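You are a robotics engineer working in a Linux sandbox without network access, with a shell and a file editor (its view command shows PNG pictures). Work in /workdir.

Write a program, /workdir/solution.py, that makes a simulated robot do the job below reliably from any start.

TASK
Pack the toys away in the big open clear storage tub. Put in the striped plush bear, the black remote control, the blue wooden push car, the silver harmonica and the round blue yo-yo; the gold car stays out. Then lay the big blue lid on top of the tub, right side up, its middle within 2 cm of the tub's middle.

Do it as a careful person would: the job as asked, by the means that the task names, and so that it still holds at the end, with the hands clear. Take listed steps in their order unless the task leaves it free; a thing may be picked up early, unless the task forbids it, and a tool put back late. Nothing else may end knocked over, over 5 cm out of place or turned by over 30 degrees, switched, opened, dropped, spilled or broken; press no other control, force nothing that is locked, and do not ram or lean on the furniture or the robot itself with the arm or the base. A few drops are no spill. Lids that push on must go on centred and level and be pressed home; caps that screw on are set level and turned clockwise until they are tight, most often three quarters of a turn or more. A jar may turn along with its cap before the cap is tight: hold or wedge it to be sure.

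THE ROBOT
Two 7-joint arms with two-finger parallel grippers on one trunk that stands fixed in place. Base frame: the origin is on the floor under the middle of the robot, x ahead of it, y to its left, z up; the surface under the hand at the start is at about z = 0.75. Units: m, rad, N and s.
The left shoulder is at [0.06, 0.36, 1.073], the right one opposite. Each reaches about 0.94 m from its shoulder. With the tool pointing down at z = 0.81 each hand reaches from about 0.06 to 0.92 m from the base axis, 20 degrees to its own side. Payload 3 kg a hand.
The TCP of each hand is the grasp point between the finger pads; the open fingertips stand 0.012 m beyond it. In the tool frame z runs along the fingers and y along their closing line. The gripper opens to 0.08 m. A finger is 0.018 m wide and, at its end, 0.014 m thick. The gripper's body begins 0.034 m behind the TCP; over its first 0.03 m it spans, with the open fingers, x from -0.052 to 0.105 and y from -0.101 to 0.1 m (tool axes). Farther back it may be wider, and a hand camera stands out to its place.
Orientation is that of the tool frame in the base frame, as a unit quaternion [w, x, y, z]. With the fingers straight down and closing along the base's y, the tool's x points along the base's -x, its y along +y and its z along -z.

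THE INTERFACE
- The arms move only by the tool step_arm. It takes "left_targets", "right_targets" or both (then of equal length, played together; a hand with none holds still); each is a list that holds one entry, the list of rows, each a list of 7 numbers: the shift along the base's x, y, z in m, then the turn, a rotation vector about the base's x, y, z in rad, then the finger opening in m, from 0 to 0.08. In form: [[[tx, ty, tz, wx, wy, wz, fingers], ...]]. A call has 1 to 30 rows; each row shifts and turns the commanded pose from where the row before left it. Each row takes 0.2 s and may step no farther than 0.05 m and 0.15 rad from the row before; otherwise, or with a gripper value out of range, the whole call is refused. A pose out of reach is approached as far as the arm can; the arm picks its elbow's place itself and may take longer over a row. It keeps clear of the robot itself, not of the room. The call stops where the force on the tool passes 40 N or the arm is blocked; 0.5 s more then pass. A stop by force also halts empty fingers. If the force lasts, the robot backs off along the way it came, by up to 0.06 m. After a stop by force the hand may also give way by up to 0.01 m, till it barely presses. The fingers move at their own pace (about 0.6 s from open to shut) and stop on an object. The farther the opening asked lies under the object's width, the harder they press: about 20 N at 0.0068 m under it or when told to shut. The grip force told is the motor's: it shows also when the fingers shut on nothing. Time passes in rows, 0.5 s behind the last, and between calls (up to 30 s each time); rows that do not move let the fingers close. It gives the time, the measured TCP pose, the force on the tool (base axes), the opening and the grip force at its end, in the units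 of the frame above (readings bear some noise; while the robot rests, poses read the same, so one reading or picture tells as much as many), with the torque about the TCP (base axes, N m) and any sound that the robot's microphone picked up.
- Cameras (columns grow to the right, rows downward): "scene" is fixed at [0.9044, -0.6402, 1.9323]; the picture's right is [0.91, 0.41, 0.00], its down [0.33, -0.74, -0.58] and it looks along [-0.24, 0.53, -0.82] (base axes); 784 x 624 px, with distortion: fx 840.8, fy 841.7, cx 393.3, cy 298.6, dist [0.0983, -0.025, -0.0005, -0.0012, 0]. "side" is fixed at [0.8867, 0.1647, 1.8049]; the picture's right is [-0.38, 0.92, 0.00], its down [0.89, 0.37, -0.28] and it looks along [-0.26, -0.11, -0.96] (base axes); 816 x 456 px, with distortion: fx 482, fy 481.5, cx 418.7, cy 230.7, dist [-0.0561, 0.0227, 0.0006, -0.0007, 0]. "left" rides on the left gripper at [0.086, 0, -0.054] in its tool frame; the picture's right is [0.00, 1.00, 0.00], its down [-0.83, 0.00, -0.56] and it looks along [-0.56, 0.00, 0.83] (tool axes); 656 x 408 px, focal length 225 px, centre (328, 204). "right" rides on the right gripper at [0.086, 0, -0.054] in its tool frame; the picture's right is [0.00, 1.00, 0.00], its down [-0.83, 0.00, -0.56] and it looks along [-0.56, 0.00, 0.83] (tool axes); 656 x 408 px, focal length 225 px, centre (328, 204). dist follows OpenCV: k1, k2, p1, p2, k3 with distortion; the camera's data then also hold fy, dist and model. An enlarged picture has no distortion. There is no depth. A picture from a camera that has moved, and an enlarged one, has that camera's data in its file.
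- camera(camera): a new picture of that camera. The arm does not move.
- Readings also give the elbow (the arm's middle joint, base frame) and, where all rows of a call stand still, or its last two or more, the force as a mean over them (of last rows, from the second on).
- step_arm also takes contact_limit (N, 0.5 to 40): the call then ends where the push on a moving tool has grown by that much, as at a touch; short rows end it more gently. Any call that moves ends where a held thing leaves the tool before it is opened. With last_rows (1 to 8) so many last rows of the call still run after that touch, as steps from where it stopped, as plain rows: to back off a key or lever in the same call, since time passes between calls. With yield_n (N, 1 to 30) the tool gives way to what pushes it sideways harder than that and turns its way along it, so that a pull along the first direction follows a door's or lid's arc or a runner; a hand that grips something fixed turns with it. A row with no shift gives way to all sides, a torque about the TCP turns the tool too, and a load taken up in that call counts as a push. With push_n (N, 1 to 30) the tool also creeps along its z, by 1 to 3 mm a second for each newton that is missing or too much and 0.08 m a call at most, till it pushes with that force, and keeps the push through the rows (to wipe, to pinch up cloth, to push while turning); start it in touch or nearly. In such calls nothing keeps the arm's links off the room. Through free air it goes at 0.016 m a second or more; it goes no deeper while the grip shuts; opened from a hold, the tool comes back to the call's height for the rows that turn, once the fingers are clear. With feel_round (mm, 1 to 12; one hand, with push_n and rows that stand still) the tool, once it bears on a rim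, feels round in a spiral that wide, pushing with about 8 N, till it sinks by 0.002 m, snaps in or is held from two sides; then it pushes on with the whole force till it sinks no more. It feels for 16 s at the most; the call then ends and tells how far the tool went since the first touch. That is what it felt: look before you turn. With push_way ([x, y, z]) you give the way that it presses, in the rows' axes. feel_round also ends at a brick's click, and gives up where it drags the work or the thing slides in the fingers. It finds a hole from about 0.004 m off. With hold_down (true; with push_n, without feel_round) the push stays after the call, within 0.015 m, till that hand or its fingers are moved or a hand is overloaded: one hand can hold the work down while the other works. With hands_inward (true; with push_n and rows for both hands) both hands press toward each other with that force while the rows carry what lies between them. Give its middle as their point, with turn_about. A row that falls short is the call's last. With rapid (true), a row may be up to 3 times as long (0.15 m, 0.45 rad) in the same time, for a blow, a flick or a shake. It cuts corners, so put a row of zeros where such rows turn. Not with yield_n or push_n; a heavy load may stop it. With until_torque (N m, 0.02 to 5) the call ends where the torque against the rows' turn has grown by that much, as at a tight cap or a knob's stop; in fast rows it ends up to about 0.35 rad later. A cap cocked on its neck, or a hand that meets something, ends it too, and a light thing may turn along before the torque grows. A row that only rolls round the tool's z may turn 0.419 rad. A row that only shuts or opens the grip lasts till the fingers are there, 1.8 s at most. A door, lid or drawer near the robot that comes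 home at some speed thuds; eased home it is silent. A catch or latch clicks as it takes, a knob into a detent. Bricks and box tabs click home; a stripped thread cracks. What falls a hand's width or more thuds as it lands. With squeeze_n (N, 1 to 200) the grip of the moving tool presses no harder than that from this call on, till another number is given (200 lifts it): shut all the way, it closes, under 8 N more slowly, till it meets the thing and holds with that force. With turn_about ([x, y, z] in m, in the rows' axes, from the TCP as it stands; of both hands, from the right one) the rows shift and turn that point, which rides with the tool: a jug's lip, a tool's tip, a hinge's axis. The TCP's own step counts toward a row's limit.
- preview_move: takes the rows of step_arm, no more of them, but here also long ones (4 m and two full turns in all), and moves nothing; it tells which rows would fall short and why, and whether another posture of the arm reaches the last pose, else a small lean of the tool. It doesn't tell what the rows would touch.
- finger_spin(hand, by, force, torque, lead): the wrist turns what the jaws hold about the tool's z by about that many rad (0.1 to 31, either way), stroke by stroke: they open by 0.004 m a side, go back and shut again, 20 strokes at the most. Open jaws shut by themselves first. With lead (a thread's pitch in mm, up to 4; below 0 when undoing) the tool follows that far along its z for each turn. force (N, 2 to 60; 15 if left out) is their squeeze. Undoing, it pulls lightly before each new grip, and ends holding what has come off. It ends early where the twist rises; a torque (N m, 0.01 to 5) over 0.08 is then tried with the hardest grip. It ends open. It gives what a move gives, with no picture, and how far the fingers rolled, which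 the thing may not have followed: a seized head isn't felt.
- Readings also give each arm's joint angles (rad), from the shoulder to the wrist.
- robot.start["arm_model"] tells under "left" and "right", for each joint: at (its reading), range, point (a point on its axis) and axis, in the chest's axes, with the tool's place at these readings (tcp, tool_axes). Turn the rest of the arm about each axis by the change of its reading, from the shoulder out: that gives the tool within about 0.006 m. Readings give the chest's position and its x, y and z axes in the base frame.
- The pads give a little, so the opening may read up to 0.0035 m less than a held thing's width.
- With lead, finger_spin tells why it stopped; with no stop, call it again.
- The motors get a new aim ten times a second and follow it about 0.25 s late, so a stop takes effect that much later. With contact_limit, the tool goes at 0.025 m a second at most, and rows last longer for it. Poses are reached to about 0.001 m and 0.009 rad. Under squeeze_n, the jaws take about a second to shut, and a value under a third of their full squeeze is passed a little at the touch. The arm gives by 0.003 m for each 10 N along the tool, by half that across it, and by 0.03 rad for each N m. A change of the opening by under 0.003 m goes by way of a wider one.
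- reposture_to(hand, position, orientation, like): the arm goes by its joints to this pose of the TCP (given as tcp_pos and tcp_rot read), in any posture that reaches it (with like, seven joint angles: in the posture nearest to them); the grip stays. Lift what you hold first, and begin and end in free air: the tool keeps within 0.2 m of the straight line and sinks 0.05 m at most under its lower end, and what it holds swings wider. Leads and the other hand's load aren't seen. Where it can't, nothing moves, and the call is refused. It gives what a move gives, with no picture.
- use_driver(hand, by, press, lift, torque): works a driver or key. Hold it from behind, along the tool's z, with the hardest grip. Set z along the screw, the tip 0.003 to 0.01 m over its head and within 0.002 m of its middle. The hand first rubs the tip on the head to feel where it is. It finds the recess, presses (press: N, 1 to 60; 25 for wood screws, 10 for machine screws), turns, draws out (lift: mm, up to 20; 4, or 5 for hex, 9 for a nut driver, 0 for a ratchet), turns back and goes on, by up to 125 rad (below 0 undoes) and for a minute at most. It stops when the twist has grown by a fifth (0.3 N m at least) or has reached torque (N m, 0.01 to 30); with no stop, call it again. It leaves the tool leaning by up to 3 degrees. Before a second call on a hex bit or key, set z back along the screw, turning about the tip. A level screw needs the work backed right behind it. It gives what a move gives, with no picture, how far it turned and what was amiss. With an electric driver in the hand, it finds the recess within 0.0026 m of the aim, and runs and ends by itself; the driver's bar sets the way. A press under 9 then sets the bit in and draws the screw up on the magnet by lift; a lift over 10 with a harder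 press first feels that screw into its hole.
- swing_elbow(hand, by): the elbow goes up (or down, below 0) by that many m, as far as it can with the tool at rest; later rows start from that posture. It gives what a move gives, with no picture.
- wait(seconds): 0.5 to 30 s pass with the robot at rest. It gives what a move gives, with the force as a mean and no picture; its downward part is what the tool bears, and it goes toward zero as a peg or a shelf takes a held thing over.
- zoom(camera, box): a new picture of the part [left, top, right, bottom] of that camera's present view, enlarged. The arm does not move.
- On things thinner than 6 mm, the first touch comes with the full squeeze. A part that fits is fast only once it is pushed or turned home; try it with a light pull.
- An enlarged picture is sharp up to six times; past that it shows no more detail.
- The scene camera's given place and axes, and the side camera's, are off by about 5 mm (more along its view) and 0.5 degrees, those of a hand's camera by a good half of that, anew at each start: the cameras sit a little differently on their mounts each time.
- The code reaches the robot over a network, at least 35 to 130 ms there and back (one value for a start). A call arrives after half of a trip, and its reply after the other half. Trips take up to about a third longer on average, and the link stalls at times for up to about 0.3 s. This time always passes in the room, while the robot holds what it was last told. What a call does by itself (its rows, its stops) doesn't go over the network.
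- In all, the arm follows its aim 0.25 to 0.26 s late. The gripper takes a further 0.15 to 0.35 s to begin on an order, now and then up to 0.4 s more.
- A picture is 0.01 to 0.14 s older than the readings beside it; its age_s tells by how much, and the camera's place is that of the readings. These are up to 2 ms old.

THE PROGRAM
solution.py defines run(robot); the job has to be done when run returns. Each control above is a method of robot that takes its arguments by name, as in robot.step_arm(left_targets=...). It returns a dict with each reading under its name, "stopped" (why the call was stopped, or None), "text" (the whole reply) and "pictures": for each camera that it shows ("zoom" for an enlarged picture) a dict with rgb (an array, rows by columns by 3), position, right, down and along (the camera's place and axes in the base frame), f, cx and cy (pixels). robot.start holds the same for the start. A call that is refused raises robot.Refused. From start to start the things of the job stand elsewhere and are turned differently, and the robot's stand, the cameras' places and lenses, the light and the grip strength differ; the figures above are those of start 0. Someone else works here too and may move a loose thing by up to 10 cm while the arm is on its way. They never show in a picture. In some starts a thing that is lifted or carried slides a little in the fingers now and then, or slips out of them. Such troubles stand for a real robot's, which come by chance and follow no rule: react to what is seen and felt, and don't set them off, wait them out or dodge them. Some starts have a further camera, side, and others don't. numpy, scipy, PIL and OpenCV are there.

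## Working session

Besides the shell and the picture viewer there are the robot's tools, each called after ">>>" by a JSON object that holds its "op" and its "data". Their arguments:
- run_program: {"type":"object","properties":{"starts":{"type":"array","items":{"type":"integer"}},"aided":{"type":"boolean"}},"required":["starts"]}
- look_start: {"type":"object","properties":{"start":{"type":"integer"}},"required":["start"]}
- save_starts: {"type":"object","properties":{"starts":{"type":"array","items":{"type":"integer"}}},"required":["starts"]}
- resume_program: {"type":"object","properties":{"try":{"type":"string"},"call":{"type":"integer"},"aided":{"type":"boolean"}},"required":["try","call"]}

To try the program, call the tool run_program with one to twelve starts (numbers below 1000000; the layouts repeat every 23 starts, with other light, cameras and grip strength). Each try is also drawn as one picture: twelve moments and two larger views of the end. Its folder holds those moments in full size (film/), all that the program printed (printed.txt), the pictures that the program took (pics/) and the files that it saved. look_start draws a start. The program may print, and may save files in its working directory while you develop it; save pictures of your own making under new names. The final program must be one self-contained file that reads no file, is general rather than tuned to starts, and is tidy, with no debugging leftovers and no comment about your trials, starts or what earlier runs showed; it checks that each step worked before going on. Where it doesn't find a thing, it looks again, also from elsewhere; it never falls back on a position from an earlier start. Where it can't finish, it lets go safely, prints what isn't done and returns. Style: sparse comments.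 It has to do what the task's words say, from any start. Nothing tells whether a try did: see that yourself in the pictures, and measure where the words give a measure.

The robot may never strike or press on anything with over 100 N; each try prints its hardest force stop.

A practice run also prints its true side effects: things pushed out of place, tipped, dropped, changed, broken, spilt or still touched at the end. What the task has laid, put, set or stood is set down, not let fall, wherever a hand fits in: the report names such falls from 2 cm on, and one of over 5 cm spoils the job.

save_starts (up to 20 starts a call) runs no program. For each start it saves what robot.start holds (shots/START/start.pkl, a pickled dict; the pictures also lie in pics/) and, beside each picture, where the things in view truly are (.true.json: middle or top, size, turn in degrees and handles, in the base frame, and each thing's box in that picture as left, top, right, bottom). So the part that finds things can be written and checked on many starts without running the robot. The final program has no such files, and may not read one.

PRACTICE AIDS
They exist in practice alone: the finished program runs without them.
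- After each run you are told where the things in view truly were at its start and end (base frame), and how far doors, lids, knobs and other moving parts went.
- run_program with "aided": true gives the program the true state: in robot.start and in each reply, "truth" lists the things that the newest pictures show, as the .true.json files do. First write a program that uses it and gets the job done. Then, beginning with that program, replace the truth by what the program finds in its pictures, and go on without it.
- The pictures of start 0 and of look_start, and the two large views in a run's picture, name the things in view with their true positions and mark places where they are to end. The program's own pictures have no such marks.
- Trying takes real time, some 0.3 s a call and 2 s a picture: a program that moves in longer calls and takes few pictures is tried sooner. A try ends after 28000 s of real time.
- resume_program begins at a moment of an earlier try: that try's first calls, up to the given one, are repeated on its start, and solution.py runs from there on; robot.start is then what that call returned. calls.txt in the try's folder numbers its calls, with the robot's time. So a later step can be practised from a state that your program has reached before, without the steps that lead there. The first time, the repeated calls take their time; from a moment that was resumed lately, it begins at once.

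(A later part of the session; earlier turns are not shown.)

>>> {"op": "run_program", "data": {"starts": [379,381,382,383,384,385,386,387,388,389,390,391]}}

```text
start 379: the program ran to its end; ended at 484 s after 207 calls; force stops 0; side effects: none; picture: runs/070_start379/film.png
truly, at the start (base frame, m): striped plush bear middle [0.609, -0.372, 0.78]; clear storage tub middle [0.486, 0.017, 0.804], turned 16.0 degrees; blue wooden push car middle [0.621, 0.271, 0.785], turned -50.0 degrees; black remote control middle [0.737, -0.197, 0.765], turned 44.0 degrees; yo-yo middle [0.779, 0.081, 0.768], turned 19.0 degrees; harmonica middle [0.859, 0.01, 0.76], turned -6.0 degrees; blue tub lid middle [0.37, -0.275, 0.757], turned -90.0 degrees; front push car wheels middle [0.646, 0.242, 0.766], turned to -0.0 degrees (shut 0.0, open 360.0); rear push car wheels middle [0.596, 0.3, 0.766], turned to -0.0 degrees (shut 0.0, open 360.0); orange forward key middle [0.724, -0.231, 0.767], slid to -0.0 (shut 0.0, open 0.002); battery middle [0.56, 0.385, 0.761], turned 3.0 degrees; kitchen scale tare button middle [0.729, 0.42, 0.769], slid to -0.0 (shut 0.0, open 0.002); black reverse key middle [0.745, -0.208, 0.766], slid to -0.0 (shut 0.0, open 0.002); battery middle [0.56, 0.42, 0.761], turned 0.0 degrees; white battery tray middle [0.56, 0.42, 0.757], turned -90.0 degrees; battery middle [0.56, 0.455, 0.761], turned -3.0 degrees
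truly, at the end (base frame, m): striped plush bear middle [0.501, -0.041, 0.785]; clear storage tub middle [0.484, 0.021, 0.804], turned 16.0 degrees; blue wooden push car middle [0.464, 0.077, 0.789], turned -163.0 degrees; black remote control middle [0.452, 0.016, 0.769], turned 15.0 degrees; yo-yo middle [0.554, 0.023, 0.772], turned 33.0 degrees; harmonica middle [0.447, 0.011, 0.795], turned -165.0 degrees; blue tub lid middle [0.484, 0.021, 0.857], turned -75.0 degrees; sponge middle [0.55, 0.595, 0.766]; plastic cup middle [0.675, 0.62, 0.8], turned -90.0 degrees; battery middle [0.56, 0.455, 0.761], turned -3.0 degrees; rear axle middle [0.663, -0.516, 0.765], turned to -0.0 degrees (shut 0.0, open 360.0); surface spray bottle trigger middle [0.844, 0.62, 0.93], turned to -0.0 degrees (shut 0.0, open 20.0); right car door middle [0.721, -0.549, 0.779], turned to 0.0 degrees (shut 0.0, open 60.0); battery middle [0.56, 0.42, 0.761], turned 0.0 degrees; gold toy car middle [0.715, -0.515, 0.781], turned -89.0 degrees; small steel screwdriver middle [0.69, -0.62, 0.754], turned -149.0 degrees
truly, parts that move: front push car wheels turns from 0 (shut) to 360 (open) degrees: -0 at the start, -3.6 to 1.8 on the way, -3.6 at the end; rear push car wheels turns from 0 (shut) to 360 (open) degrees: -0 at the start, -4.1 to 1.7 on the way, -4.1 at the end; orange forward key slides from 0 (shut) to 2 (open) mm: -0 at the start, -0 to -0 on the way, -0 at the end; kitchen scale tare button slides from 0 (shut) to 2 (open) mm: -0 at the start, -0 to -0 on the way, -0 at the end; black reverse key slides from 0 (shut) to 2 (open) mm: -0 at the start, -0 to -0 on the way, -0 at the end; clear pencil case lid turns from 0 (shut) to 110 (open) degrees: 134.7 at the start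, 134.7 to 134.7 on the way, 134.7 at the end; left car door turns from 0 (shut) to 60 (open) degrees: 0 at the start, 0 to 0 on the way, 0 at the end; rear axle turns from 0 (shut) to 360 (open) degrees: -0 at the start, -0 to -0 on the way, -0 at the end

start 381: the program ran to its end; ended at 384 s after 166 calls; force stops 0; side effects: none; picture: runs/070_start381/film.png
truly, at the start (base frame, m): striped plush bear middle [0.613, -0.158, 0.78]; clear storage tub middle [0.56, 0.133, 0.804], turned -86.0 degrees; blue wooden push car middle [0.88, 0.145, 0.785], turned -73.0 degrees; black remote control middle [0.773, -0.143, 0.765], turned -43.0 degrees; yo-yo middle [0.856, 0.271, 0.768], turned -63.0 degrees; harmonica middle [0.806, 0.011, 0.76], turned 33.0 degrees; blue tub lid middle [0.39, -0.14, 0.757], turned -90.0 degrees; left car door middle [0.74, -0.348, 0.779], turned to 0.0 degrees (shut 0.0, open 60.0); rear axle middle [0.683, -0.382, 0.765], turned to -0.0 degrees (shut 0.0, open 360.0); battery middle [0.61, 0.435, 0.761], turned 3.0 degrees; gold toy car middle [0.735, -0.381, 0.781], turned -89.0 degrees; right car door middle [0.741, -0.415, 0.779], turned to 0.0 degrees (shut 0.0, open 60.0); battery middle [0.61, 0.47, 0.761], turned 0.0 degrees; white battery tray middle [0.61, 0.47, 0.757], turned -90.0 degrees; left front wheel middle [0.787, -0.344, 0.765], turned to 0.0 degrees (shut 0.0, open 360.0); orange forward key middle [0.737, -0.132, 0.767], slid to -0.0 (shut 0.0, open 0.002)
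truly, at the end (base frame, m): striped plush bear middle [0.492, 0.125, 0.786]; clear storage tub middle [0.56, 0.133, 0.804], turned -86.0 degrees; blue wooden push car middle [0.62, 0.133, 0.789], turned -88.0 degrees; black remote control middle [0.56, 0.167, 0.769], turned -86.0 degrees; yo-yo middle [0.548, 0.064, 0.772], turned -146.0 degrees; harmonica middle [0.557, 0.169, 0.795], turned 95.0 degrees; blue tub lid middle [0.56, 0.133, 0.857], turned -85.0 degrees; sponge middle [0.6, 0.645, 0.766]; battery middle [0.61, 0.505, 0.761], turned -3.0 degrees; battery middle [0.61, 0.47, 0.761], turned 0.0 degrees; plastic cup middle [0.725, 0.67, 0.8], turned -90.0 degrees; white battery tray middle [0.61, 0.47, 0.757], turned -90.0 degrees; battery middle [0.61, 0.435, 0.761], turned 3.0 degrees; small steel screwdriver middle [0.71, -0.485, 0.754], turned -149.0 degrees; surface spray bottle trigger middle [0.894, 0.67, 0.93], turned to -0.0 degrees (shut 0.0, open 20.0); rear axle middle [0.683, -0.382, 0.765], turned to -0.0 degrees (shut 0.0, open 360.0)
truly, parts that move: left car door turns from 0 (shut) to 60 (open) degrees: 0 at the start, 0 to 0 on the way, 0 at the end; rear axle turns from 0 (shut) to 360 (open) degrees: -0 at the start, -0 to -0 on the way, -0 at the end; right car door turns from 0 (shut) to 60 (open) degrees: 0 at the start, 0 to 0 on the way, 0 at the end; left front wheel turns from 0 (shut) to 360 (open) degrees: 0 at the start, 0 to 0 on the way, 0 at the end; orange forward key slides from 0 (shut) to 2 (open) mm: -0 at the start, -0 to -0 on the way, -0 at the end; black reverse key slides from 0 (shut) to 2 (open) mm: -0 at the start, -0 to -0 on the way, -0 at the end; rear push car wheels turns from 0 (shut) to 360 (open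) degrees: 0 at the start, -5.3 to 0 on the way, -0.8 at the end; front push car wheels turns from 0 (shut) to 360 (open) degrees: 0 at the start, -4 to 4 on the way, 3.6 at the end

start 382: the program ran to its end; ended at 344 s after 148 calls; force stops 0; side effects: none; picture: runs/070_start382/film.png
truly, at the start (base frame, m): striped plush bear middle [0.609, -0.271, 0.78]; clear storage tub middle [0.49, 0.182, 0.804], turned 24.0 degrees; blue wooden push car middle [0.719, 0.067, 0.785], turned 54.0 degrees; black remote control middle [0.686, -0.078, 0.765], turned 46.0 degrees; yo-yo middle [0.825, 0.265, 0.768], turned -167.0 degrees; harmonica middle [0.569, -0.079, 0.76], turned -139.0 degrees; blue tub lid middle [0.37, -0.175, 0.757], turned -90.0 degrees; left car door middle [0.72, -0.382, 0.779], turned to 0.0 degrees (shut 0.0, open 60.0); battery middle [0.56, 0.435, 0.761], turned 3.0 degrees; gold toy car middle [0.715, -0.415, 0.781], turned -89.0 degrees; battery middle [0.56, 0.47, 0.761], turned 0.0 degrees; rear axle middle [0.663, -0.416, 0.765], turned to -0.0 degrees (shut 0.0, open 360.0); left front wheel middle [0.767, -0.378, 0.765], turned to 0.0 degrees (shut 0.0, open 360.0); white battery tray middle [0.56, 0.47, 0.757], turned -90.0 degrees
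truly, at the end (base frame, m): striped plush bear middle [0.428, 0.157, 0.784]; clear storage tub middle [0.49, 0.182, 0.804], turned 24.0 degrees; blue wooden push car middle [0.538, 0.195, 0.789], turned -62.0 degrees; black remote control middle [0.506, 0.15, 0.769], turned 113.0 degrees; yo-yo middle [0.454, 0.231, 0.772], turned 128.0 degrees; harmonica middle [0.503, 0.146, 0.795], turned 112.0 degrees; blue tub lid middle [0.49, 0.182, 0.857], turned -66.0 degrees; sponge middle [0.55, 0.645, 0.766]; plastic cup middle [0.675, 0.67, 0.8], turned -90.0 degrees; battery middle [0.56, 0.505, 0.761], turned -3.0 degrees; battery middle [0.56, 0.47, 0.761], turned 0.0 degrees; white battery tray middle [0.56, 0.47, 0.757], turned -90.0 degrees; battery middle [0.56, 0.435, 0.761], turned 3.0 degrees; surface spray bottle trigger middle [0.844, 0.67, 0.93], turned to -0.0 degrees (shut 0.0, open 20.0); small steel screwdriver middle [0.691, -0.52, 0.754], turned -149.0 degrees; rear axle middle [0.663, -0.416, 0.765], turned to -0.0 degrees (shut 0.0, open 360.0)
truly, parts that move: left car door turns from 0 (shut) to 60 (open) degrees: 0 at the start, 0 to 0 on the way, 0 at the end; rear axle turns from 0 (shut) to 360 (open) degrees: -0 at the start, -0 to -0 on the way, -0 at the end; left front wheel turns from 0 (shut) to 360 (open) degrees: 0 at the start, 0 to 0 on the way, 0 at the end; rear push car wheels turns from 0 (shut) to 360 (open) degrees: 0 at the start, -7.3 to 0 on the way, -7.2 at the end; front push car wheels turns from 0 (shut) to 360 (open) degrees: 0 at the start, -8.5 to 0 on the way, -8.4 at the end; kitchen scale tare button slides from 0 (shut) to 2 (open) mm: -0 at the start, -0 to -0 on the way, -0 at the end; orange forward key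 slides from 0 (shut) to 2 (open) mm: -0 at the start, -0 to -0 on the way, -0 at the end; right car door turns from 0 (shut) to 60 (open) degrees: 0 at the start, 0 to 0 on the way, 0 at the end

start 383: the program ran to its end; ended at 491 s after 211 calls; force stops 0; side effects: none; picture: runs/070_start383/film.png
truly, at the start (base frame, m): striped plush bear middle [0.655, 0.007, 0.78]; clear storage tub middle [0.528, 0.23, 0.804], turned -90.0 degrees; blue wooden push car middle [0.922, 0.136, 0.785], turned -122.0 degrees; black remote control middle [0.796, -0.189, 0.765], turned -23.0 degrees; yo-yo middle [0.869, -0.039, 0.768], turned -92.0 degrees; harmonica middle [0.719, 0.172, 0.76], turned 40.0 degrees; blue tub lid middle [0.408, -0.09, 0.757], turned -90.0 degrees; rear axle middle [0.701, -0.332, 0.765], turned to -0.0 degrees (shut 0.0, open 360.0); left car door middle [0.758, -0.298, 0.779], turned to 0.0 degrees (shut 0.0, open 60.0); battery middle [0.66, 0.485, 0.761], turned 3.0 degrees; orange forward key middle [0.76, -0.191, 0.767], slid to -0.0 (shut 0.0, open 0.002); gold toy car middle [0.753, -0.331, 0.781], turned -89.0 degrees; right car door middle [0.759, -0.365, 0.779], turned to 0.0 degrees (shut 0.0, open 60.0); black reverse key middle [0.789, -0.202, 0.766], slid to -0.0 (shut 0.0, open 0.002); battery middle [0.66, 0.52, 0.761], turned 0.0 degrees; white battery tray middle [0.66, 0.52, 0.757], turned -90.0 degrees
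truly, at the end (base frame, m): striped plush bear middle [0.531, 0.162, 0.784]; clear storage tub middle [0.528, 0.23, 0.804], turned -90.0 degrees; blue wooden push car middle [0.535, 0.28, 0.789], turned 0.0 degrees; black remote control middle [0.564, 0.231, 0.769], turned 179.0 degrees; yo-yo middle [0.461, 0.231, 0.772], turned -36.0 degrees; harmonica middle [0.567, 0.229, 0.795], turned 0.0 degrees; blue tub lid middle [0.528, 0.23, 0.857], turned -91.0 degrees; sponge middle [0.65, 0.695, 0.766]; battery middle [0.66, 0.555, 0.761], turned -3.0 degrees; battery middle [0.66, 0.52, 0.761], turned 0.0 degrees; white battery tray middle [0.66, 0.52, 0.757], turned -90.0 degrees; battery middle [0.66, 0.485, 0.761], turned 3.0 degrees; plastic cup middle [0.775, 0.72, 0.8], turned -90.0 degrees; small steel screwdriver middle [0.728, -0.435, 0.754], turned -149.0 degrees; kitchen scale tare button middle [0.829, 0.52, 0.769], slid to -0.0 (shut 0.0, open 0.002); right car door middle [0.759, -0.365, 0.779], turned to 0.0 degrees (shut 0.0, open 60.0)
truly, parts that move: rear axle turns from 0 (shut) to 360 (open) degrees: -0 at the start, -0 to -0 on the way, -0 at the end; left car door turns from 0 (shut) to 60 (open) degrees: 0 at the start, 0 to 0 on the way, 0 at the end; orange forward key slides from 0 (shut) to 2 (open) mm: -0 at the start, -0 to -0 on the way, -0 at the end; right car door turns from 0 (shut) to 60 (open) degrees: 0 at the start, 0 to 0 on the way, 0 at the end; black reverse key slides from 0 (shut) to 2 (open) mm: -0 at the start, -0 to -0 on the way, -0 at the end; left front wheel turns from 0 (shut) to 360 (open) degrees: 0 at the start, 0 to 0 on the way, 0 at the end; right front wheel turns from 0 (shut) to 360 (open) degrees: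 0 at the start, 0 to 0 on the way, 0 at the end; front push car wheels turns from 0 (shut) to 360 (open) degrees: 0 at the start, -25 to 71.7 on the way, 71.7 at the end

start 384: the program ran to its end; ended at 458 s after 193 calls; force stops 0; side effects: none; picture: runs/070_start384/film.png
truly, at the start (base frame, m): striped plush bear middle [0.587, -0.162, 0.78]; clear storage tub middle [0.556, 0.192, 0.804], turned 172.0 degrees; blue wooden push car middle [0.773, 0.149, 0.785], turned 87.0 degrees; black remote control middle [0.756, -0.26, 0.765], turned -6.0 degrees; yo-yo middle [0.896, 0.031, 0.768], turned 78.0 degrees; harmonica middle [0.768, -0.097, 0.76], turned 129.0 degrees; blue tub lid middle [0.37, -0.23, 0.757], turned -90.0 degrees; battery middle [0.56, 0.385, 0.761], turned 3.0 degrees; battery middle [0.56, 0.42, 0.761], turned 0.0 degrees; white battery tray middle [0.56, 0.42, 0.757], turned -90.0 degrees; battery middle [0.56, 0.455, 0.761], turned -3.0 degrees; orange forward key middle [0.722, -0.272, 0.767], slid to -0.0 (shut 0.0, open 0.002); left car door middle [0.72, -0.437, 0.779], turned to 0.0 degrees (shut 0.0, open 60.0); front push car wheels middle [0.775, 0.187, 0.766], turned to 0.0 degrees (shut 0.0, open 360.0); black reverse key middle [0.753, -0.274, 0.766], slid to -0.0 (shut 0.0, open 0.002); rear axle middle [0.663, -0.471, 0.765], turned to -0.0 degrees (shut 0.0, open 360.0)
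truly, at the end (base frame, m): striped plush bear middle [0.487, 0.215, 0.784]; clear storage tub middle [0.55, 0.202, 0.804], turned 173.0 degrees; blue wooden push car middle [0.595, 0.18, 0.789], turned -96.0 degrees; black remote control middle [0.546, 0.174, 0.769], turned -96.0 degrees; yo-yo middle [0.552, 0.266, 0.772], turned 154.0 degrees; harmonica middle [0.542, 0.157, 0.795], turned -96.0 degrees; blue tub lid middle [0.55, 0.202, 0.857], turned -96.0 degrees; sponge middle [0.55, 0.595, 0.766]; plastic cup middle [0.675, 0.62, 0.8], turned -90.0 degrees; battery middle [0.56, 0.455, 0.761], turned -3.0 degrees; surface spray bottle trigger middle [0.844, 0.62, 0.93], turned to -0.0 degrees (shut 0.0, open 20.0); battery middle [0.56, 0.42, 0.761], turned 0.0 degrees; rear axle middle [0.663, -0.471, 0.765], turned to -0.0 degrees (shut 0.0, open 360.0); white battery tray middle [0.56, 0.42, 0.757], turned -90.0 degrees; right car door middle [0.721, -0.504, 0.779], turned to 0.0 degrees (shut 0.0, open 60.0); small steel screwdriver middle [0.69, -0.575, 0.754], turned -149.0 degrees
truly, parts that move: orange forward key slides from 0 (shut) to 2 (open) mm: -0 at the start, -0 to -0 on the way, -0 at the end; left car door turns from 0 (shut) to 60 (open) degrees: 0 at the start, 0 to 0 on the way, 0 at the end; front push car wheels turns from 0 (shut) to 360 (open) degrees: 0 at the start, -1.6 to 18.7 on the way, 18.7 at the end; black reverse key slides from 0 (shut) to 2 (open) mm: -0 at the start, -0 to -0 on the way, -0 at the end; rear axle turns from 0 (shut) to 360 (open) degrees: -0 at the start, -0 to -0 on the way, -0 at the end; kitchen scale tare button slides from 0 (shut) to 2 (open) mm: -0 at the start, -0 to -0 on the way, -0 at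 the end; rear push car wheels turns from 0 (shut) to 360 (open) degrees: 0 at the start, 0 to 21.9 on the way, 21.9 at the end; clear pencil case lid turns from 0 (shut) to 110 (open) degrees: 134.7 at the start, 134.7 to 134.7 on the way, 134.7 at the end

start 385: the program ran to its end; ended at 461 s after 198 calls; force stops 0; side effects: none; picture: runs/070_start385/film.png
truly, at the start (base frame, m): striped plush bear middle [0.604, -0.209, 0.78]; clear storage tub middle [0.49, 0.078, 0.804], turned -90.0 degrees; blue wooden push car middle [0.719, 0.204, 0.785], turned -30.0 degrees; black remote control middle [0.759, -0.182, 0.765], turned -62.0 degrees; yo-yo middle [0.88, 0.12, 0.768], turned -3.0 degrees; harmonica middle [0.881, -0.022, 0.76], turned 166.0 degrees; blue tub lid middle [0.37, -0.242, 0.757], turned -90.0 degrees; orange forward key middle [0.729, -0.16, 0.767], slid to -0.0 (shut 0.0, open 0.002); battery middle [0.56, 0.285, 0.761], turned 3.0 degrees; battery middle [0.56, 0.32, 0.761], turned 0.0 degrees; left car door middle [0.72, -0.45, 0.779], turned to 0.0 degrees (shut 0.0, open 60.0); white battery tray middle [0.56, 0.32, 0.757], turned -90.0 degrees; rear push car wheels middle [0.686, 0.223, 0.766], turned to 0.0 degrees (shut 0.0, open 360.0); battery middle [0.56, 0.355, 0.761], turned -3.0 degrees; rear axle middle [0.663, -0.484, 0.765], turned to -0.0 degrees (shut 0.0, open 360.0); gold toy car middle [0.715, -0.483, 0.781], turned -89.0 degrees
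truly, at the end (base frame, m): striped plush bear middle [0.493, 0.016, 0.785]; clear storage tub middle [0.49, 0.081, 0.804], turned -90.0 degrees; blue wooden push car middle [0.499, 0.129, 0.789], turned 4.0 degrees; black remote control middle [0.525, 0.081, 0.769], turned 178.0 degrees; yo-yo middle [0.421, 0.08, 0.772], turned -167.0 degrees; harmonica middle [0.531, 0.084, 0.795], turned -179.0 degrees; blue tub lid middle [0.49, 0.08, 0.857], turned -89.0 degrees; sponge middle [0.55, 0.495, 0.766]; plastic cup middle [0.675, 0.52, 0.8], turned -90.0 degrees; rear axle middle [0.663, -0.484, 0.765], turned to -0.0 degrees (shut 0.0, open 360.0); surface spray bottle trigger middle [0.844, 0.52, 0.93], turned to -0.0 degrees (shut 0.0, open 20.0); right car door middle [0.721, -0.517, 0.779], turned to 0.0 degrees (shut 0.0, open 60.0); small steel screwdriver middle [0.69, -0.587, 0.754], turned -149.0 degrees; gold toy car middle [0.715, -0.483, 0.781], turned -89.0 degrees; left car door middle [0.72, -0.45, 0.779], turned to 0.0 degrees (shut 0.0, open 60.0); microfibre cloth middle [0.501, 0.809, 0.743], its own corners [[0.346, 0.968, 0.744], [0.343, 0.665, 0.744], [0.647, 0.657, 0.743], [0.649, 0.959, 0.746]], 100% lying open
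truly, parts that move: orange forward key slides from 0 (shut) to 2 (open) mm: -0 at the start, -0 to -0 on the way, -0 at the end; left car door turns from 0 (shut) to 60 (open) degrees: 0 at the start, 0 to 0 on the way, 0 at the end; rear push car wheels turns from 0 (shut) to 360 (open) degrees: 0 at the start, -5.1 to 0 on the way, -3.6 at the end; rear axle turns from 0 (shut) to 360 (open) degrees: -0 at the start, -0 to -0 on the way, -0 at the end; kitchen scale tare button slides from 0 (shut) to 2 (open) mm: -0 at the start, -0 to -0 on the way, -0 at the end; front push car wheels turns from 0 (shut) to 360 (open) degrees: 0 at the start, -4.8 to 22.9 on the way, 8.7 at the end; black reverse key slides from 0 (shut) to 2 (open) mm: -0 at the start, -0 to -0 on the way, -0 at the end; surface spray bottle trigger turns from 0 (shut) to 20 (open) degrees: -0 at the start, -0 to -0 on the way, -0 at the end

start 386: the program ran to its end; ended at 497 s after 216 calls; force stops 0; side effects: none; picture: runs/070_start386/film.png
truly, at the start (base frame, m): striped plush bear middle [0.646, -0.153, 0.78]; clear storage tub middle [0.471, 0.121, 0.804], turned 60.0 degrees; blue wooden push car middle [0.899, 0.225, 0.785], turned -146.0 degrees; black remote control middle [0.771, -0.352, 0.765], turned 5.0 degrees; yo-yo middle [0.701, 0.213, 0.768], turned -158.0 degrees; harmonica middle [0.876, 0.047, 0.76], turned -172.0 degrees; blue tub lid middle [0.401, -0.19, 0.757], turned -90.0 degrees; battery middle [0.56, 0.385, 0.761], turned 3.0 degrees; battery middle [0.56, 0.42, 0.761], turned 0.0 degrees; white battery tray middle [0.56, 0.42, 0.757], turned -90.0 degrees; battery middle [0.56, 0.455, 0.761], turned -3.0 degrees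; kitchen scale tare button middle [0.729, 0.42, 0.769], slid to -0.0 (shut 0.0, open 0.002); front push car wheels middle [0.868, 0.203, 0.766], turned to 0.0 degrees (shut 0.0, open 360.0)
truly, at the end (base frame, m): striped plush bear middle [0.427, 0.147, 0.784]; clear storage tub middle [0.476, 0.116, 0.804], turned 60.0 degrees; blue wooden push car middle [0.52, 0.078, 0.789], turned -128.0 degrees; black remote control middle [0.463, 0.09, 0.769], turned 50.0 degrees; yo-yo middle [0.501, 0.169, 0.772], turned 4.0 degrees; harmonica middle [0.459, 0.087, 0.795], turned 62.0 degrees; blue tub lid middle [0.476, 0.116, 0.857], turned -120.0 degrees; sponge middle [0.55, 0.595, 0.766]; plastic cup middle [0.675, 0.62, 0.8], turned -90.0 degrees; battery middle [0.56, 0.455, 0.761], turned -3.0 degrees; surface spray bottle trigger middle [0.844, 0.62, 0.93], turned to -0.0 degrees (shut 0.0, open 20.0); battery middle [0.56, 0.42, 0.761], turned 0.0 degrees; white battery tray middle [0.56, 0.42, 0.757], turned -90.0 degrees; battery middle [0.56, 0.385, 0.761], turned 3.0 degrees; rear axle middle [0.695, -0.432, 0.765], turned to -0.0 degrees (shut 0.0, open 360.0); small steel screwdriver middle [0.722, -0.535, 0.754], turned -149.0 degrees
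truly, parts that move: kitchen scale tare button slides from 0 (shut) to 2 (open) mm: -0 at the start, -0 to -0 on the way, -0 at the end; front push car wheels turns from 0 (shut) to 360 (open) degrees: 0 at the start, -3.5 to 5.1 on the way, 1.2 at the end; rear axle turns from 0 (shut) to 360 (open) degrees: -0 at the start, -0 to -0 on the way, -0 at the end; left car door turns from 0 (shut) to 60 (open) degrees: 0 at the start, 0 to 0 on the way, 0 at the end; right car door turns from 0 (shut) to 60 (open) degrees: 0 at the start, 0 to 0 on the way, 0 at the end; orange forward key slides from 0 (shut) to 2 (open) mm: -0 at the start, -0 to -0 on the way, -0 at the end; black reverse key slides from 0 (shut) to 2 (open) mm: -0 at the start, -0 to -0 on the way, -0 at the end; clear pencil case lid turns from 0 (shut) to 110 (open) degrees: 134.7 at the start, 134.7 to 134.7 on the way, 134.7 at the end

start 387: the program ran to its end; ended at 633 s after 261 calls; force stops 0; side effects: none; picture: runs/070_start387/film.png
truly, at the start (base frame, m): striped plush bear middle [0.609, -0.276, 0.78]; clear storage tub middle [0.454, 0.13, 0.804], turned -90.0 degrees; blue wooden push car middle [0.626, 0.071, 0.785], turned -108.0 degrees; black remote control middle [0.743, -0.233, 0.765], turned -60.0 degrees; yo-yo middle [0.855, -0.012, 0.768], turned 80.0 degrees; harmonica middle [0.622, -0.091, 0.76], turned 54.0 degrees; blue tub lid middle [0.334, -0.19, 0.757], turned -90.0 degrees; rear push car wheels middle [0.638, 0.107, 0.766], turned to 0.0 degrees (shut 0.0, open 360.0); orange forward key middle [0.712, -0.213, 0.767], slid to -0.0 (shut 0.0, open 0.002); black reverse key middle [0.73, -0.238, 0.766], slid to -0.0 (shut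 0.0, open 0.002); left car door middle [0.685, -0.398, 0.779], turned to 0.0 degrees (shut 0.0, open 60.0); front push car wheels middle [0.614, 0.035, 0.766], turned to 0.0 degrees (shut 0.0, open 360.0); rear axle middle [0.628, -0.432, 0.765], turned to -0.0 degrees (shut 0.0, open 360.0); gold toy car middle [0.68, -0.431, 0.781], turned -89.0 degrees; battery middle [0.56, 0.385, 0.761], turned 3.0 degrees
truly, at the end (base frame, m): striped plush bear middle [0.464, 0.062, 0.787]; clear storage tub middle [0.454, 0.13, 0.804], turned -90.0 degrees; blue wooden push car middle [0.465, 0.184, 0.789], turned 0.0 degrees; black remote control middle [0.49, 0.135, 0.772], turned 179.0 degrees; yo-yo middle [0.385, 0.135, 0.772], turned 54.0 degrees; harmonica middle [0.456, 0.182, 0.826], turned -180.0 degrees; blue tub lid middle [0.454, 0.13, 0.857], turned -92.0 degrees; sponge middle [0.55, 0.595, 0.766]; plastic cup middle [0.675, 0.62, 0.8], turned -90.0 degrees; battery middle [0.56, 0.455, 0.761], turned -3.0 degrees; surface spray bottle trigger middle [0.844, 0.62, 0.93], turned to -0.0 degrees (shut 0.0, open 20.0); small steel screwdriver middle [0.655, -0.535, 0.754], turned -149.0 degrees; right car door middle [0.681, -0.465, 0.779], turned to 0.0 degrees (shut 0.0, open 60.0); battery middle [0.56, 0.42, 0.761], turned 0.0 degrees; rear axle middle [0.623, -0.432, 0.765], turned to -18.9 degrees (shut 0.0, open 360.0); white battery tray middle [0.56, 0.42, 0.757], turned -90.0 degrees
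truly, parts that move: rear push car wheels turns from 0 (shut) to 360 (open) degrees: 0 at the start, -472.8 to 0 on the way, -469.8 at the end; orange forward key slides from 0 (shut) to 2 (open) mm: -0 at the start, -0 to 2.5 on the way, -0 at the end; black reverse key slides from 0 (shut) to 2 (open) mm: -0 at the start, -0 to -0 on the way, -0 at the end; left car door turns from 0 (shut) to 60 (open) degrees: 0 at the start, 0 to 0 on the way, 0 at the end; front push car wheels turns from 0 (shut) to 360 (open) degrees: 0 at the start, -456.3 to 0 on the way, -452.4 at the end; rear axle turns from 0 (shut) to 360 (open) degrees: -0 at the start, -18.9 to -0 on the way, -18.9 at the end; left front wheel turns from 0 (shut) to 360 (open) degrees: 0 at the start, -19.9 to 0 on the way, -19.9 at the end; clear pencil case lid turns from 0 (shut) to 110 (open) degrees: 134.7 at the start, 134.7 to 134.7 on the way, 134.7 at the end

start 388: the program ran to its end; ended at 373 s after 162 calls; force stops 0; side effects: none; picture: runs/070_start388/film.png
truly, at the start (base frame, m): striped plush bear middle [0.502, -0.37, 0.78]; clear storage tub middle [0.487, 0.186, 0.804], turned 109.0 degrees; blue wooden push car middle [0.852, 0.381, 0.785], turned -1.0 degrees; black remote control middle [0.713, -0.092, 0.765], turned 3.0 degrees; yo-yo middle [0.875, 0.132, 0.768], turned 96.0 degrees; harmonica middle [0.691, 0.054, 0.76], turned -64.0 degrees; blue tub lid middle [0.37, -0.167, 0.757], turned -90.0 degrees; orange forward key middle [0.681, -0.11, 0.767], slid to -0.0 (shut 0.0, open 0.002); black reverse key middle [0.712, -0.106, 0.766], slid to -0.0 (shut 0.0, open 0.002)
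truly, at the end (base frame, m): striped plush bear middle [0.424, 0.165, 0.786]; clear storage tub middle [0.487, 0.188, 0.804], turned 109.0 degrees; blue wooden push car middle [0.537, 0.218, 0.789], turned -66.0 degrees; black remote control middle [0.478, 0.221, 0.769], turned -71.0 degrees; yo-yo middle [0.496, 0.126, 0.772], turned 47.0 degrees; harmonica middle [0.473, 0.214, 0.795], turned -71.0 degrees; blue tub lid middle [0.487, 0.188, 0.857], turned -69.0 degrees; battery middle [0.56, 0.555, 0.761], turned -3.0 degrees; sponge middle [0.55, 0.695, 0.766]; battery middle [0.56, 0.52, 0.761], turned 0.0 degrees; white battery tray middle [0.56, 0.52, 0.757], turned -90.0 degrees; battery middle [0.56, 0.485, 0.761], turned 3.0 degrees; plastic cup middle [0.675, 0.72, 0.8], turned -90.0 degrees; kitchen scale tare button middle [0.729, 0.52, 0.769], slid to -0.0 (shut 0.0, open 0.002); small steel screwdriver middle [0.691, -0.513, 0.754], turned -149.0 degrees; right car door middle [0.721, -0.442, 0.779], turned to 0.0 degrees (shut 0.0, open 60.0)
truly, parts that move: orange forward key slides from 0 (shut) to 2 (open) mm: -0 at the start, -0 to -0 on the way, -0 at the end; black reverse key slides from 0 (shut) to 2 (open) mm: -0 at the start, -0 to -0 on the way, -0 at the end; rear axle turns from 0 (shut) to 360 (open) degrees: -0 at the start, -0 to -0 on the way, -0 at the end; left car door turns from 0 (shut) to 60 (open) degrees: 0 at the start, 0 to 0 on the way, 0 at the end; right car door turns from 0 (shut) to 60 (open) degrees: 0 at the start, 0 to 0 on the way, 0 at the end; left front wheel turns from 0 (shut) to 360 (open) degrees: 0 at the start, 0 to 0 on the way, 0 at the end; right front wheel turns from 0 (shut) to 360 (open) degrees: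 0 at the start, 0 to 0 on the way, 0 at the end; rear push car wheels turns from 0 (shut) to 360 (open) degrees: 0 at the start, -5.8 to 1.8 on the way, -1.9 at the end

start 389: the program ran to its end; ended at 451 s after 192 calls; force stops 0; side effects: none; picture: runs/070_start389/film.png
truly, at the start (base frame, m): striped plush bear middle [0.607, -0.201, 0.78]; clear storage tub middle [0.543, 0.144, 0.804], turned 106.0 degrees; blue wooden push car middle [0.769, 0.291, 0.785], turned -79.0 degrees; black remote control middle [0.761, -0.229, 0.765], turned -77.0 degrees; yo-yo middle [0.873, -0.006, 0.768], turned 128.0 degrees; harmonica middle [0.57, -0.076, 0.76], turned 167.0 degrees; blue tub lid middle [0.37, -0.228, 0.757], turned -90.0 degrees; front push car wheels middle [0.776, 0.254, 0.766], turned to -0.0 degrees (shut 0.0, open 360.0); battery middle [0.56, 0.385, 0.761], turned 3.0 degrees; rear push car wheels middle [0.762, 0.328, 0.766], turned to -0.0 degrees (shut 0.0, open 360.0); black reverse key middle [0.747, -0.23, 0.766], slid to -0.0 (shut 0.0, open 0.002); orange forward key middle [0.738, -0.201, 0.767], slid to -0.0 (shut 0.0, open 0.002); battery middle [0.56, 0.42, 0.761], turned 0.0 degrees; white battery tray middle [0.56, 0.42, 0.757], turned -90.0 degrees; left car door middle [0.72, -0.435, 0.779], turned to 0.0 degrees (shut 0.0, open 60.0); kitchen scale tare button middle [0.729, 0.42, 0.769], slid to -0.0 (shut 0.0, open 0.002)
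truly, at the end (base frame, m): striped plush bear middle [0.526, 0.202, 0.784]; clear storage tub middle [0.546, 0.137, 0.804], turned 105.0 degrees; blue wooden push car middle [0.551, 0.077, 0.789], turned -172.0 degrees; black remote control middle [0.512, 0.126, 0.769], turned 15.0 degrees; yo-yo middle [0.603, 0.157, 0.772], turned -36.0 degrees; harmonica middle [0.509, 0.13, 0.795], turned -165.0 degrees; blue tub lid middle [0.546, 0.137, 0.857], turned -75.0 degrees; sponge middle [0.55, 0.595, 0.766]; plastic cup middle [0.675, 0.62, 0.8], turned -90.0 degrees; battery middle [0.56, 0.455, 0.761], turned -3.0 degrees; surface spray bottle trigger middle [0.844, 0.62, 0.93], turned to -0.0 degrees (shut 0.0, open 20.0); battery middle [0.56, 0.42, 0.761], turned 0.0 degrees; rear axle middle [0.663, -0.47, 0.765], turned to -0.0 degrees (shut 0.0, open 360.0); white battery tray middle [0.56, 0.42, 0.757], turned -90.0 degrees; right car door middle [0.721, -0.502, 0.779], turned to 0.0 degrees (shut 0.0, open 60.0); small steel screwdriver middle [0.691, -0.574, 0.754], turned -149.0 degrees
truly, parts that move: front push car wheels turns from 0 (shut) to 360 (open) degrees: -0 at the start, -1.9 to 3.1 on the way, 3 at the end; rear push car wheels turns from 0 (shut) to 360 (open) degrees: -0 at the start, -14.8 to 1.1 on the way, -7.8 at the end; black reverse key slides from 0 (shut) to 2 (open) mm: -0 at the start, -0 to -0 on the way, -0 at the end; orange forward key slides from 0 (shut) to 2 (open) mm: -0 at the start, -0 to -0 on the way, -0 at the end; left car door turns from 0 (shut) to 60 (open) degrees: 0 at the start, 0 to 0 on the way, 0 at the end; kitchen scale tare button slides from 0 (shut) to 2 (open) mm: -0 at the start, -0 to -0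 on the way, -0 at the end; rear axle turns from 0 (shut) to 360 (open) degrees: -0 at the start, -0 to -0 on the way, -0 at the end; clear pencil case lid turns from 0 (shut) to 110 (open) degrees: 134.7 at the start, 134.7 to 134.7 on the way, 134.7 at the end

start 390: the program ran to its end; ended at 535 s after 227 calls; force stops 0; side effects: none; picture: runs/070_start390/film.png
truly, at the start (base frame, m): striped plush bear middle [0.543, -0.238, 0.78]; clear storage tub middle [0.482, 0.014, 0.804], turned -86.0 degrees; blue wooden push car middle [0.639, 0.301, 0.785], turned 84.0 degrees; black remote control middle [0.703, -0.382, 0.765], turned -25.0 degrees; yo-yo middle [0.918, -0.113, 0.768], turned 62.0 degrees; harmonica middle [0.772, -0.024, 0.76], turned -100.0 degrees; blue tub lid middle [0.317, -0.29, 0.757], turned -90.0 degrees; rear push car wheels middle [0.635, 0.263, 0.766], turned to 0.0 degrees (shut 0.0, open 360.0); kitchen scale tare button middle [0.729, 0.32, 0.769], slid to -0.0 (shut 0.0, open 0.002); front push car wheels middle [0.643, 0.339, 0.766], turned to 0.0 degrees (shut 0.0, open 360.0); battery middle [0.56, 0.285, 0.761], turned 3.0 degrees; battery middle [0.56, 0.32, 0.761], turned 0.0 degrees; white battery tray middle [0.56, 0.32, 0.757], turned -90.0 degrees; battery middle [0.56, 0.355, 0.761], turned -3.0 degrees; surface spray bottle trigger middle [0.844, 0.52, 0.93], turned to -0.0 degrees (shut 0.0, open 20.0); kitchen scale middle [0.815, 0.375, 0.759], turned -90.0 degrees
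truly, at the end (base frame, m): striped plush bear middle [0.415, 0.003, 0.786]; clear storage tub middle [0.481, 0.014, 0.804], turned -86.0 degrees; blue wooden push car middle [0.534, 0.026, 0.789], turned 94.0 degrees; black remote control middle [0.48, 0.043, 0.769], turned -84.0 degrees; yo-yo middle [0.487, -0.047, 0.772], turned 163.0 degrees; harmonica middle [0.481, 0.053, 0.795], turned -87.0 degrees; blue tub lid middle [0.482, 0.014, 0.857], turned -87.0 degrees; plastic cup middle [0.675, 0.52, 0.8], turned -90.0 degrees; sponge middle [0.55, 0.495, 0.766]; right car door middle [0.668, -0.564, 0.779], turned to 0.0 degrees (shut 0.0, open 60.0); gold toy car middle [0.662, -0.531, 0.781], turned -89.0 degrees; left car door middle [0.667, -0.497, 0.779], turned to 0.0 degrees (shut 0.0, open 60.0); small steel screwdriver middle [0.638, -0.635, 0.754], turned -149.0 degrees; surface spray bottle trigger middle [0.844, 0.52, 0.93], turned to -0.0 degrees (shut 0.0, open 20.0); left front wheel middle [0.714, -0.494, 0.765], turned to 0.0 degrees (shut 0.0, open 360.0); microfibre cloth middle [0.501, 0.809, 0.743], its own corners [[0.346, 0.968, 0.744], [0.343, 0.665, 0.744], [0.647, 0.657, 0.743], [0.649, 0.959, 0.746]], 100% lying open
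truly, parts that move: rear push car wheels turns from 0 (shut) to 360 (open) degrees: 0 at the start, 0 to 23.4 on the way, 22.7 at the end; kitchen scale tare button slides from 0 (shut) to 2 (open) mm: -0 at the start, -0 to -0 on the way, -0 at the end; front push car wheels turns from 0 (shut) to 360 (open) degrees: 0 at the start, 0 to 39.8 on the way, 39.5 at the end; surface spray bottle trigger turns from 0 (shut) to 20 (open) degrees: -0 at the start, -0 to -0 on the way, -0 at the end; orange forward key slides from 0 (shut) to 2 (open) mm: -0 at the start, -0 to -0 on the way, -0 at the end; black reverse key slides from 0 (shut) to 2 (open) mm: -0 at the start, -0 to -0 on the way, -0 at the end; left car door turns from 0 (shut) to 60 (open) degrees: 0 at the start, 0 to 0 on the way, 0 at the end; rear axle turns from 0 (shut) to 360 (open) degrees: -0 at the start, -0 to -0 on the way, -0 at the end

start 391: the program ran to its end; ended at 403 s after 171 calls; force stops 0; side effects: none; picture: runs/070_start391/film.png
truly, at the start (base frame, m): striped plush bear middle [0.68, -0.143, 0.78]; clear storage tub middle [0.562, 0.225, 0.804], turned 159.0 degrees; blue wooden push car middle [0.812, 0.374, 0.785], turned -168.0 degrees; black remote control middle [0.772, -0.191, 0.765], turned 111.0 degrees; yo-yo middle [0.771, 0.215, 0.768], turned -81.0 degrees; harmonica middle [0.697, 0.013, 0.76], turned -14.0 degrees; blue tub lid middle [0.42, -0.098, 0.757], turned -90.0 degrees; battery middle [0.61, 0.435, 0.761], turned 3.0 degrees; battery middle [0.61, 0.47, 0.761], turned 0.0 degrees; rear axle middle [0.713, -0.34, 0.765], turned to -0.0 degrees (shut 0.0, open 360.0); left car door middle [0.77, -0.306, 0.779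], turned to 0.0 degrees (shut 0.0, open 60.0); front push car wheels middle [0.775, 0.366, 0.766], turned to 0.0 degrees (shut 0.0, open 360.0); white battery tray middle [0.61, 0.47, 0.757], turned -90.0 degrees; orange forward key middle [0.799, -0.216, 0.767], slid to -0.0 (shut 0.0, open 0.002); gold toy car middle [0.765, -0.339, 0.781], turned -89.0 degrees; battery middle [0.61, 0.505, 0.761], turned -3.0 degrees
truly, at the end (base frame, m): striped plush bear middle [0.502, 0.235, 0.786]; clear storage tub middle [0.563, 0.225, 0.804], turned 159.0 degrees; blue wooden push car middle [0.619, 0.209, 0.789], turned 70.0 degrees; black remote control middle [0.571, 0.244, 0.769], turned 71.0 degrees; yo-yo middle [0.543, 0.161, 0.772], turned -172.0 degrees; harmonica middle [0.58, 0.257, 0.795], turned 70.0 degrees; blue tub lid middle [0.563, 0.225, 0.857], turned -111.0 degrees; sponge middle [0.6, 0.645, 0.766]; battery middle [0.61, 0.505, 0.761], turned -3.0 degrees; battery middle [0.61, 0.47, 0.761], turned 0.0 degrees; plastic cup middle [0.725, 0.67, 0.8], turned -90.0 degrees; white battery tray middle [0.61, 0.47, 0.757], turned -90.0 degrees; battery middle [0.61, 0.435, 0.761], turned 3.0 degrees; surface spray bottle trigger middle [0.894, 0.67, 0.93], turned to -0.0 degrees (shut 0.0, open 20.0); kitchen scale tare button middle [0.779, 0.47, 0.769], slid to -0.0 (shut 0.0, open 0.002); small steel screwdriver middle [0.741, -0.444, 0.754], turned -149.0 degrees
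truly, parts that move: rear axle turns from 0 (shut) to 360 (open) degrees: -0 at the start, -0 to -0 on the way, -0 at the end; left car door turns from 0 (shut) to 60 (open) degrees: 0 at the start, 0 to 0 on the way, 0 at the end; front push car wheels turns from 0 (shut) to 360 (open) degrees: 0 at the start, -9.3 to 0 on the way, -8.1 at the end; orange forward key slides from 0 (shut) to 2 (open) mm: -0 at the start, -0 to -0 on the way, -0 at the end; right car door turns from 0 (shut) to 60 (open) degrees: 0 at the start, 0 to 0 on the way, 0 at the end; left front wheel turns from 0 (shut) to 360 (open) degrees: 0 at the start, 0 to 0 on the way, 0 at the end; rear push car wheels turns from 0 (shut) to 360 (open) degrees: 0 at the start, -11.5 to 0 on the way, -10.7 at the end; kitchen scale tare button slides from 0 (shut) to 2 (open) mm: -0 at the start, -0 to -0 on the way, -0 at the end
```

```bash
cd /workdir/runs/070_start387; cat printed.txt; ls; ls pics | wc -l; cut -c1-200 calls.txt | head -150
```

```text
calls.txt
film
film.png
pics
printed.txt
solution.py
154
1 2.8 s step_arm
2 2.9 s camera
3 3.0 s camera
4 7.1 s step_arm
5 7.2 s camera
6 7.3 s camera
7 10.9 s step_arm
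8 10.9 s camera
9 11.0 s camera
10 14.0 s step_arm
11 14.1 s camera
12 14.2 s camera
13 18.3 s step_arm
14 22.1 s step_arm
15 22.1 s camera
16 24.3 s step_arm
17 24.4 s camera
18 28.6 s step_arm
19 33.9 s step_arm
20 34.0 s camera
21 36.2 s step_arm
22 36.3 s camera
23 54.7 s step_arm
24 59.3 s step_arm
25 59.4 s camera
26 61.8 s step_arm
27 61.8 s camera
28 66.7 s step_arm
29 72.0 s step_arm
30 72.1 s camera
31 73.2 s step_arm
32 77.7 s step_arm
33 77.8 s camera
34 80.2 s step_arm
35 86.7 s step_arm
36 86.8 s camera
37 87.7 s step_arm
38 94.2 s step_arm
39 96.2 s step_arm
40 97.3 s wait
41 98.9 s step_arm
42 102.0 s step_arm
43 107.6 s step_arm
44 112.2 s step_arm
45 112.2 s camera
46 114.4 s step_arm
47 114.5 s camera
48 119.9 s step_arm
49 120.7 s step_arm
50 122.2 s reposture_to
51 128.6 s step_arm
52 128.7 s camera
53 130.3 s step_arm
54 135.1 s step_arm
55 135.2 s camera
56 136.9 s step_arm
57 140.6 s step_arm
58 141.7 s wait
59 142.8 s wait
60 144.1 s step_arm
61 146.3 s step_arm
62 150.7 s step_arm
63 150.8 s camera
64 152.9 s step_arm
65 153.0 s camera
66 159.0 s step_arm
67 163.5 s step_arm
68 163.6 s camera
69 165.8 s step_arm
70 165.9 s camera
71 173.0 s step_arm
72 176.8 s step_arm
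73 182.4 s step_arm
74 183.5 s step_arm
75 190.1 s step_arm
76 191.4 s step_arm
77 197.8 s step_arm
78 200.1 s step_arm
79 200.9 s step_arm
80 203.5 s step_arm
81 206.3 s step_arm
82 206.3 s camera
83 208.5 s step_arm
84 208.6 s camera
85 214.0 s step_arm
86 218.5 s step_arm
87 218.6 s camera
88 220.8 s step_arm
89 220.9 s camera
90 225.7 s step_arm
91 231.5 s step_arm
92 231.5 s camera
93 237.5 s step_arm
94 242.0 s step_arm
95 242.1 s camera
96 244.3 s step_arm
97 244.4 s camera
98 249.6 s step_arm
99 254.8 s step_arm
100 254.8 s camera
101 255.9 s step_arm
102 260.5 s step_arm
103 260.6 s camera
104 262.3 s step_arm
105 269.0 s step_arm
106 273.0 s step_arm
107 273.1 s camera
108 273.9 s step_arm
109 280.5 s step_arm
110 281.8 s step_arm
111 282.9 s wait
112 284.1 s step_arm
113 287.2 s step_arm
114 289.4 s step_arm
115 291.4 s reposture_to
116 297.5 s step_arm
117 302.1 s step_arm
118 302.2 s camera
119 304.4 s step_arm
120 304.4 s camera
121 316.4 s step_arm
122 317.2 s step_arm
123 318.8 s reposture_to
124 324.4 s step_arm
125 324.5 s camera
126 325.6 s step_arm
127 330.2 s step_arm
128 330.3 s camera
129 331.1 s step_arm
130 334.1 s step_arm
131 334.8 s step_arm
132 334.9 s camera
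133 336.1 s step_arm
134 340.9 s step_arm
135 342.7 s step_arm
136 345.5 s step_arm
137 346.6 s wait
138 347.7 s wait
139 349.2 s step_arm
140 351.4 s step_arm
141 352.2 s step_arm
142 353.6 s reposture_to
143 358.8 s step_arm
144 363.6 s step_arm
145 363.7 s camera
146 365.9 s step_arm
147 365.9 s camera
148 371.0 s step_arm
149 371.1 s camera
150 373.2 s step_arm
```

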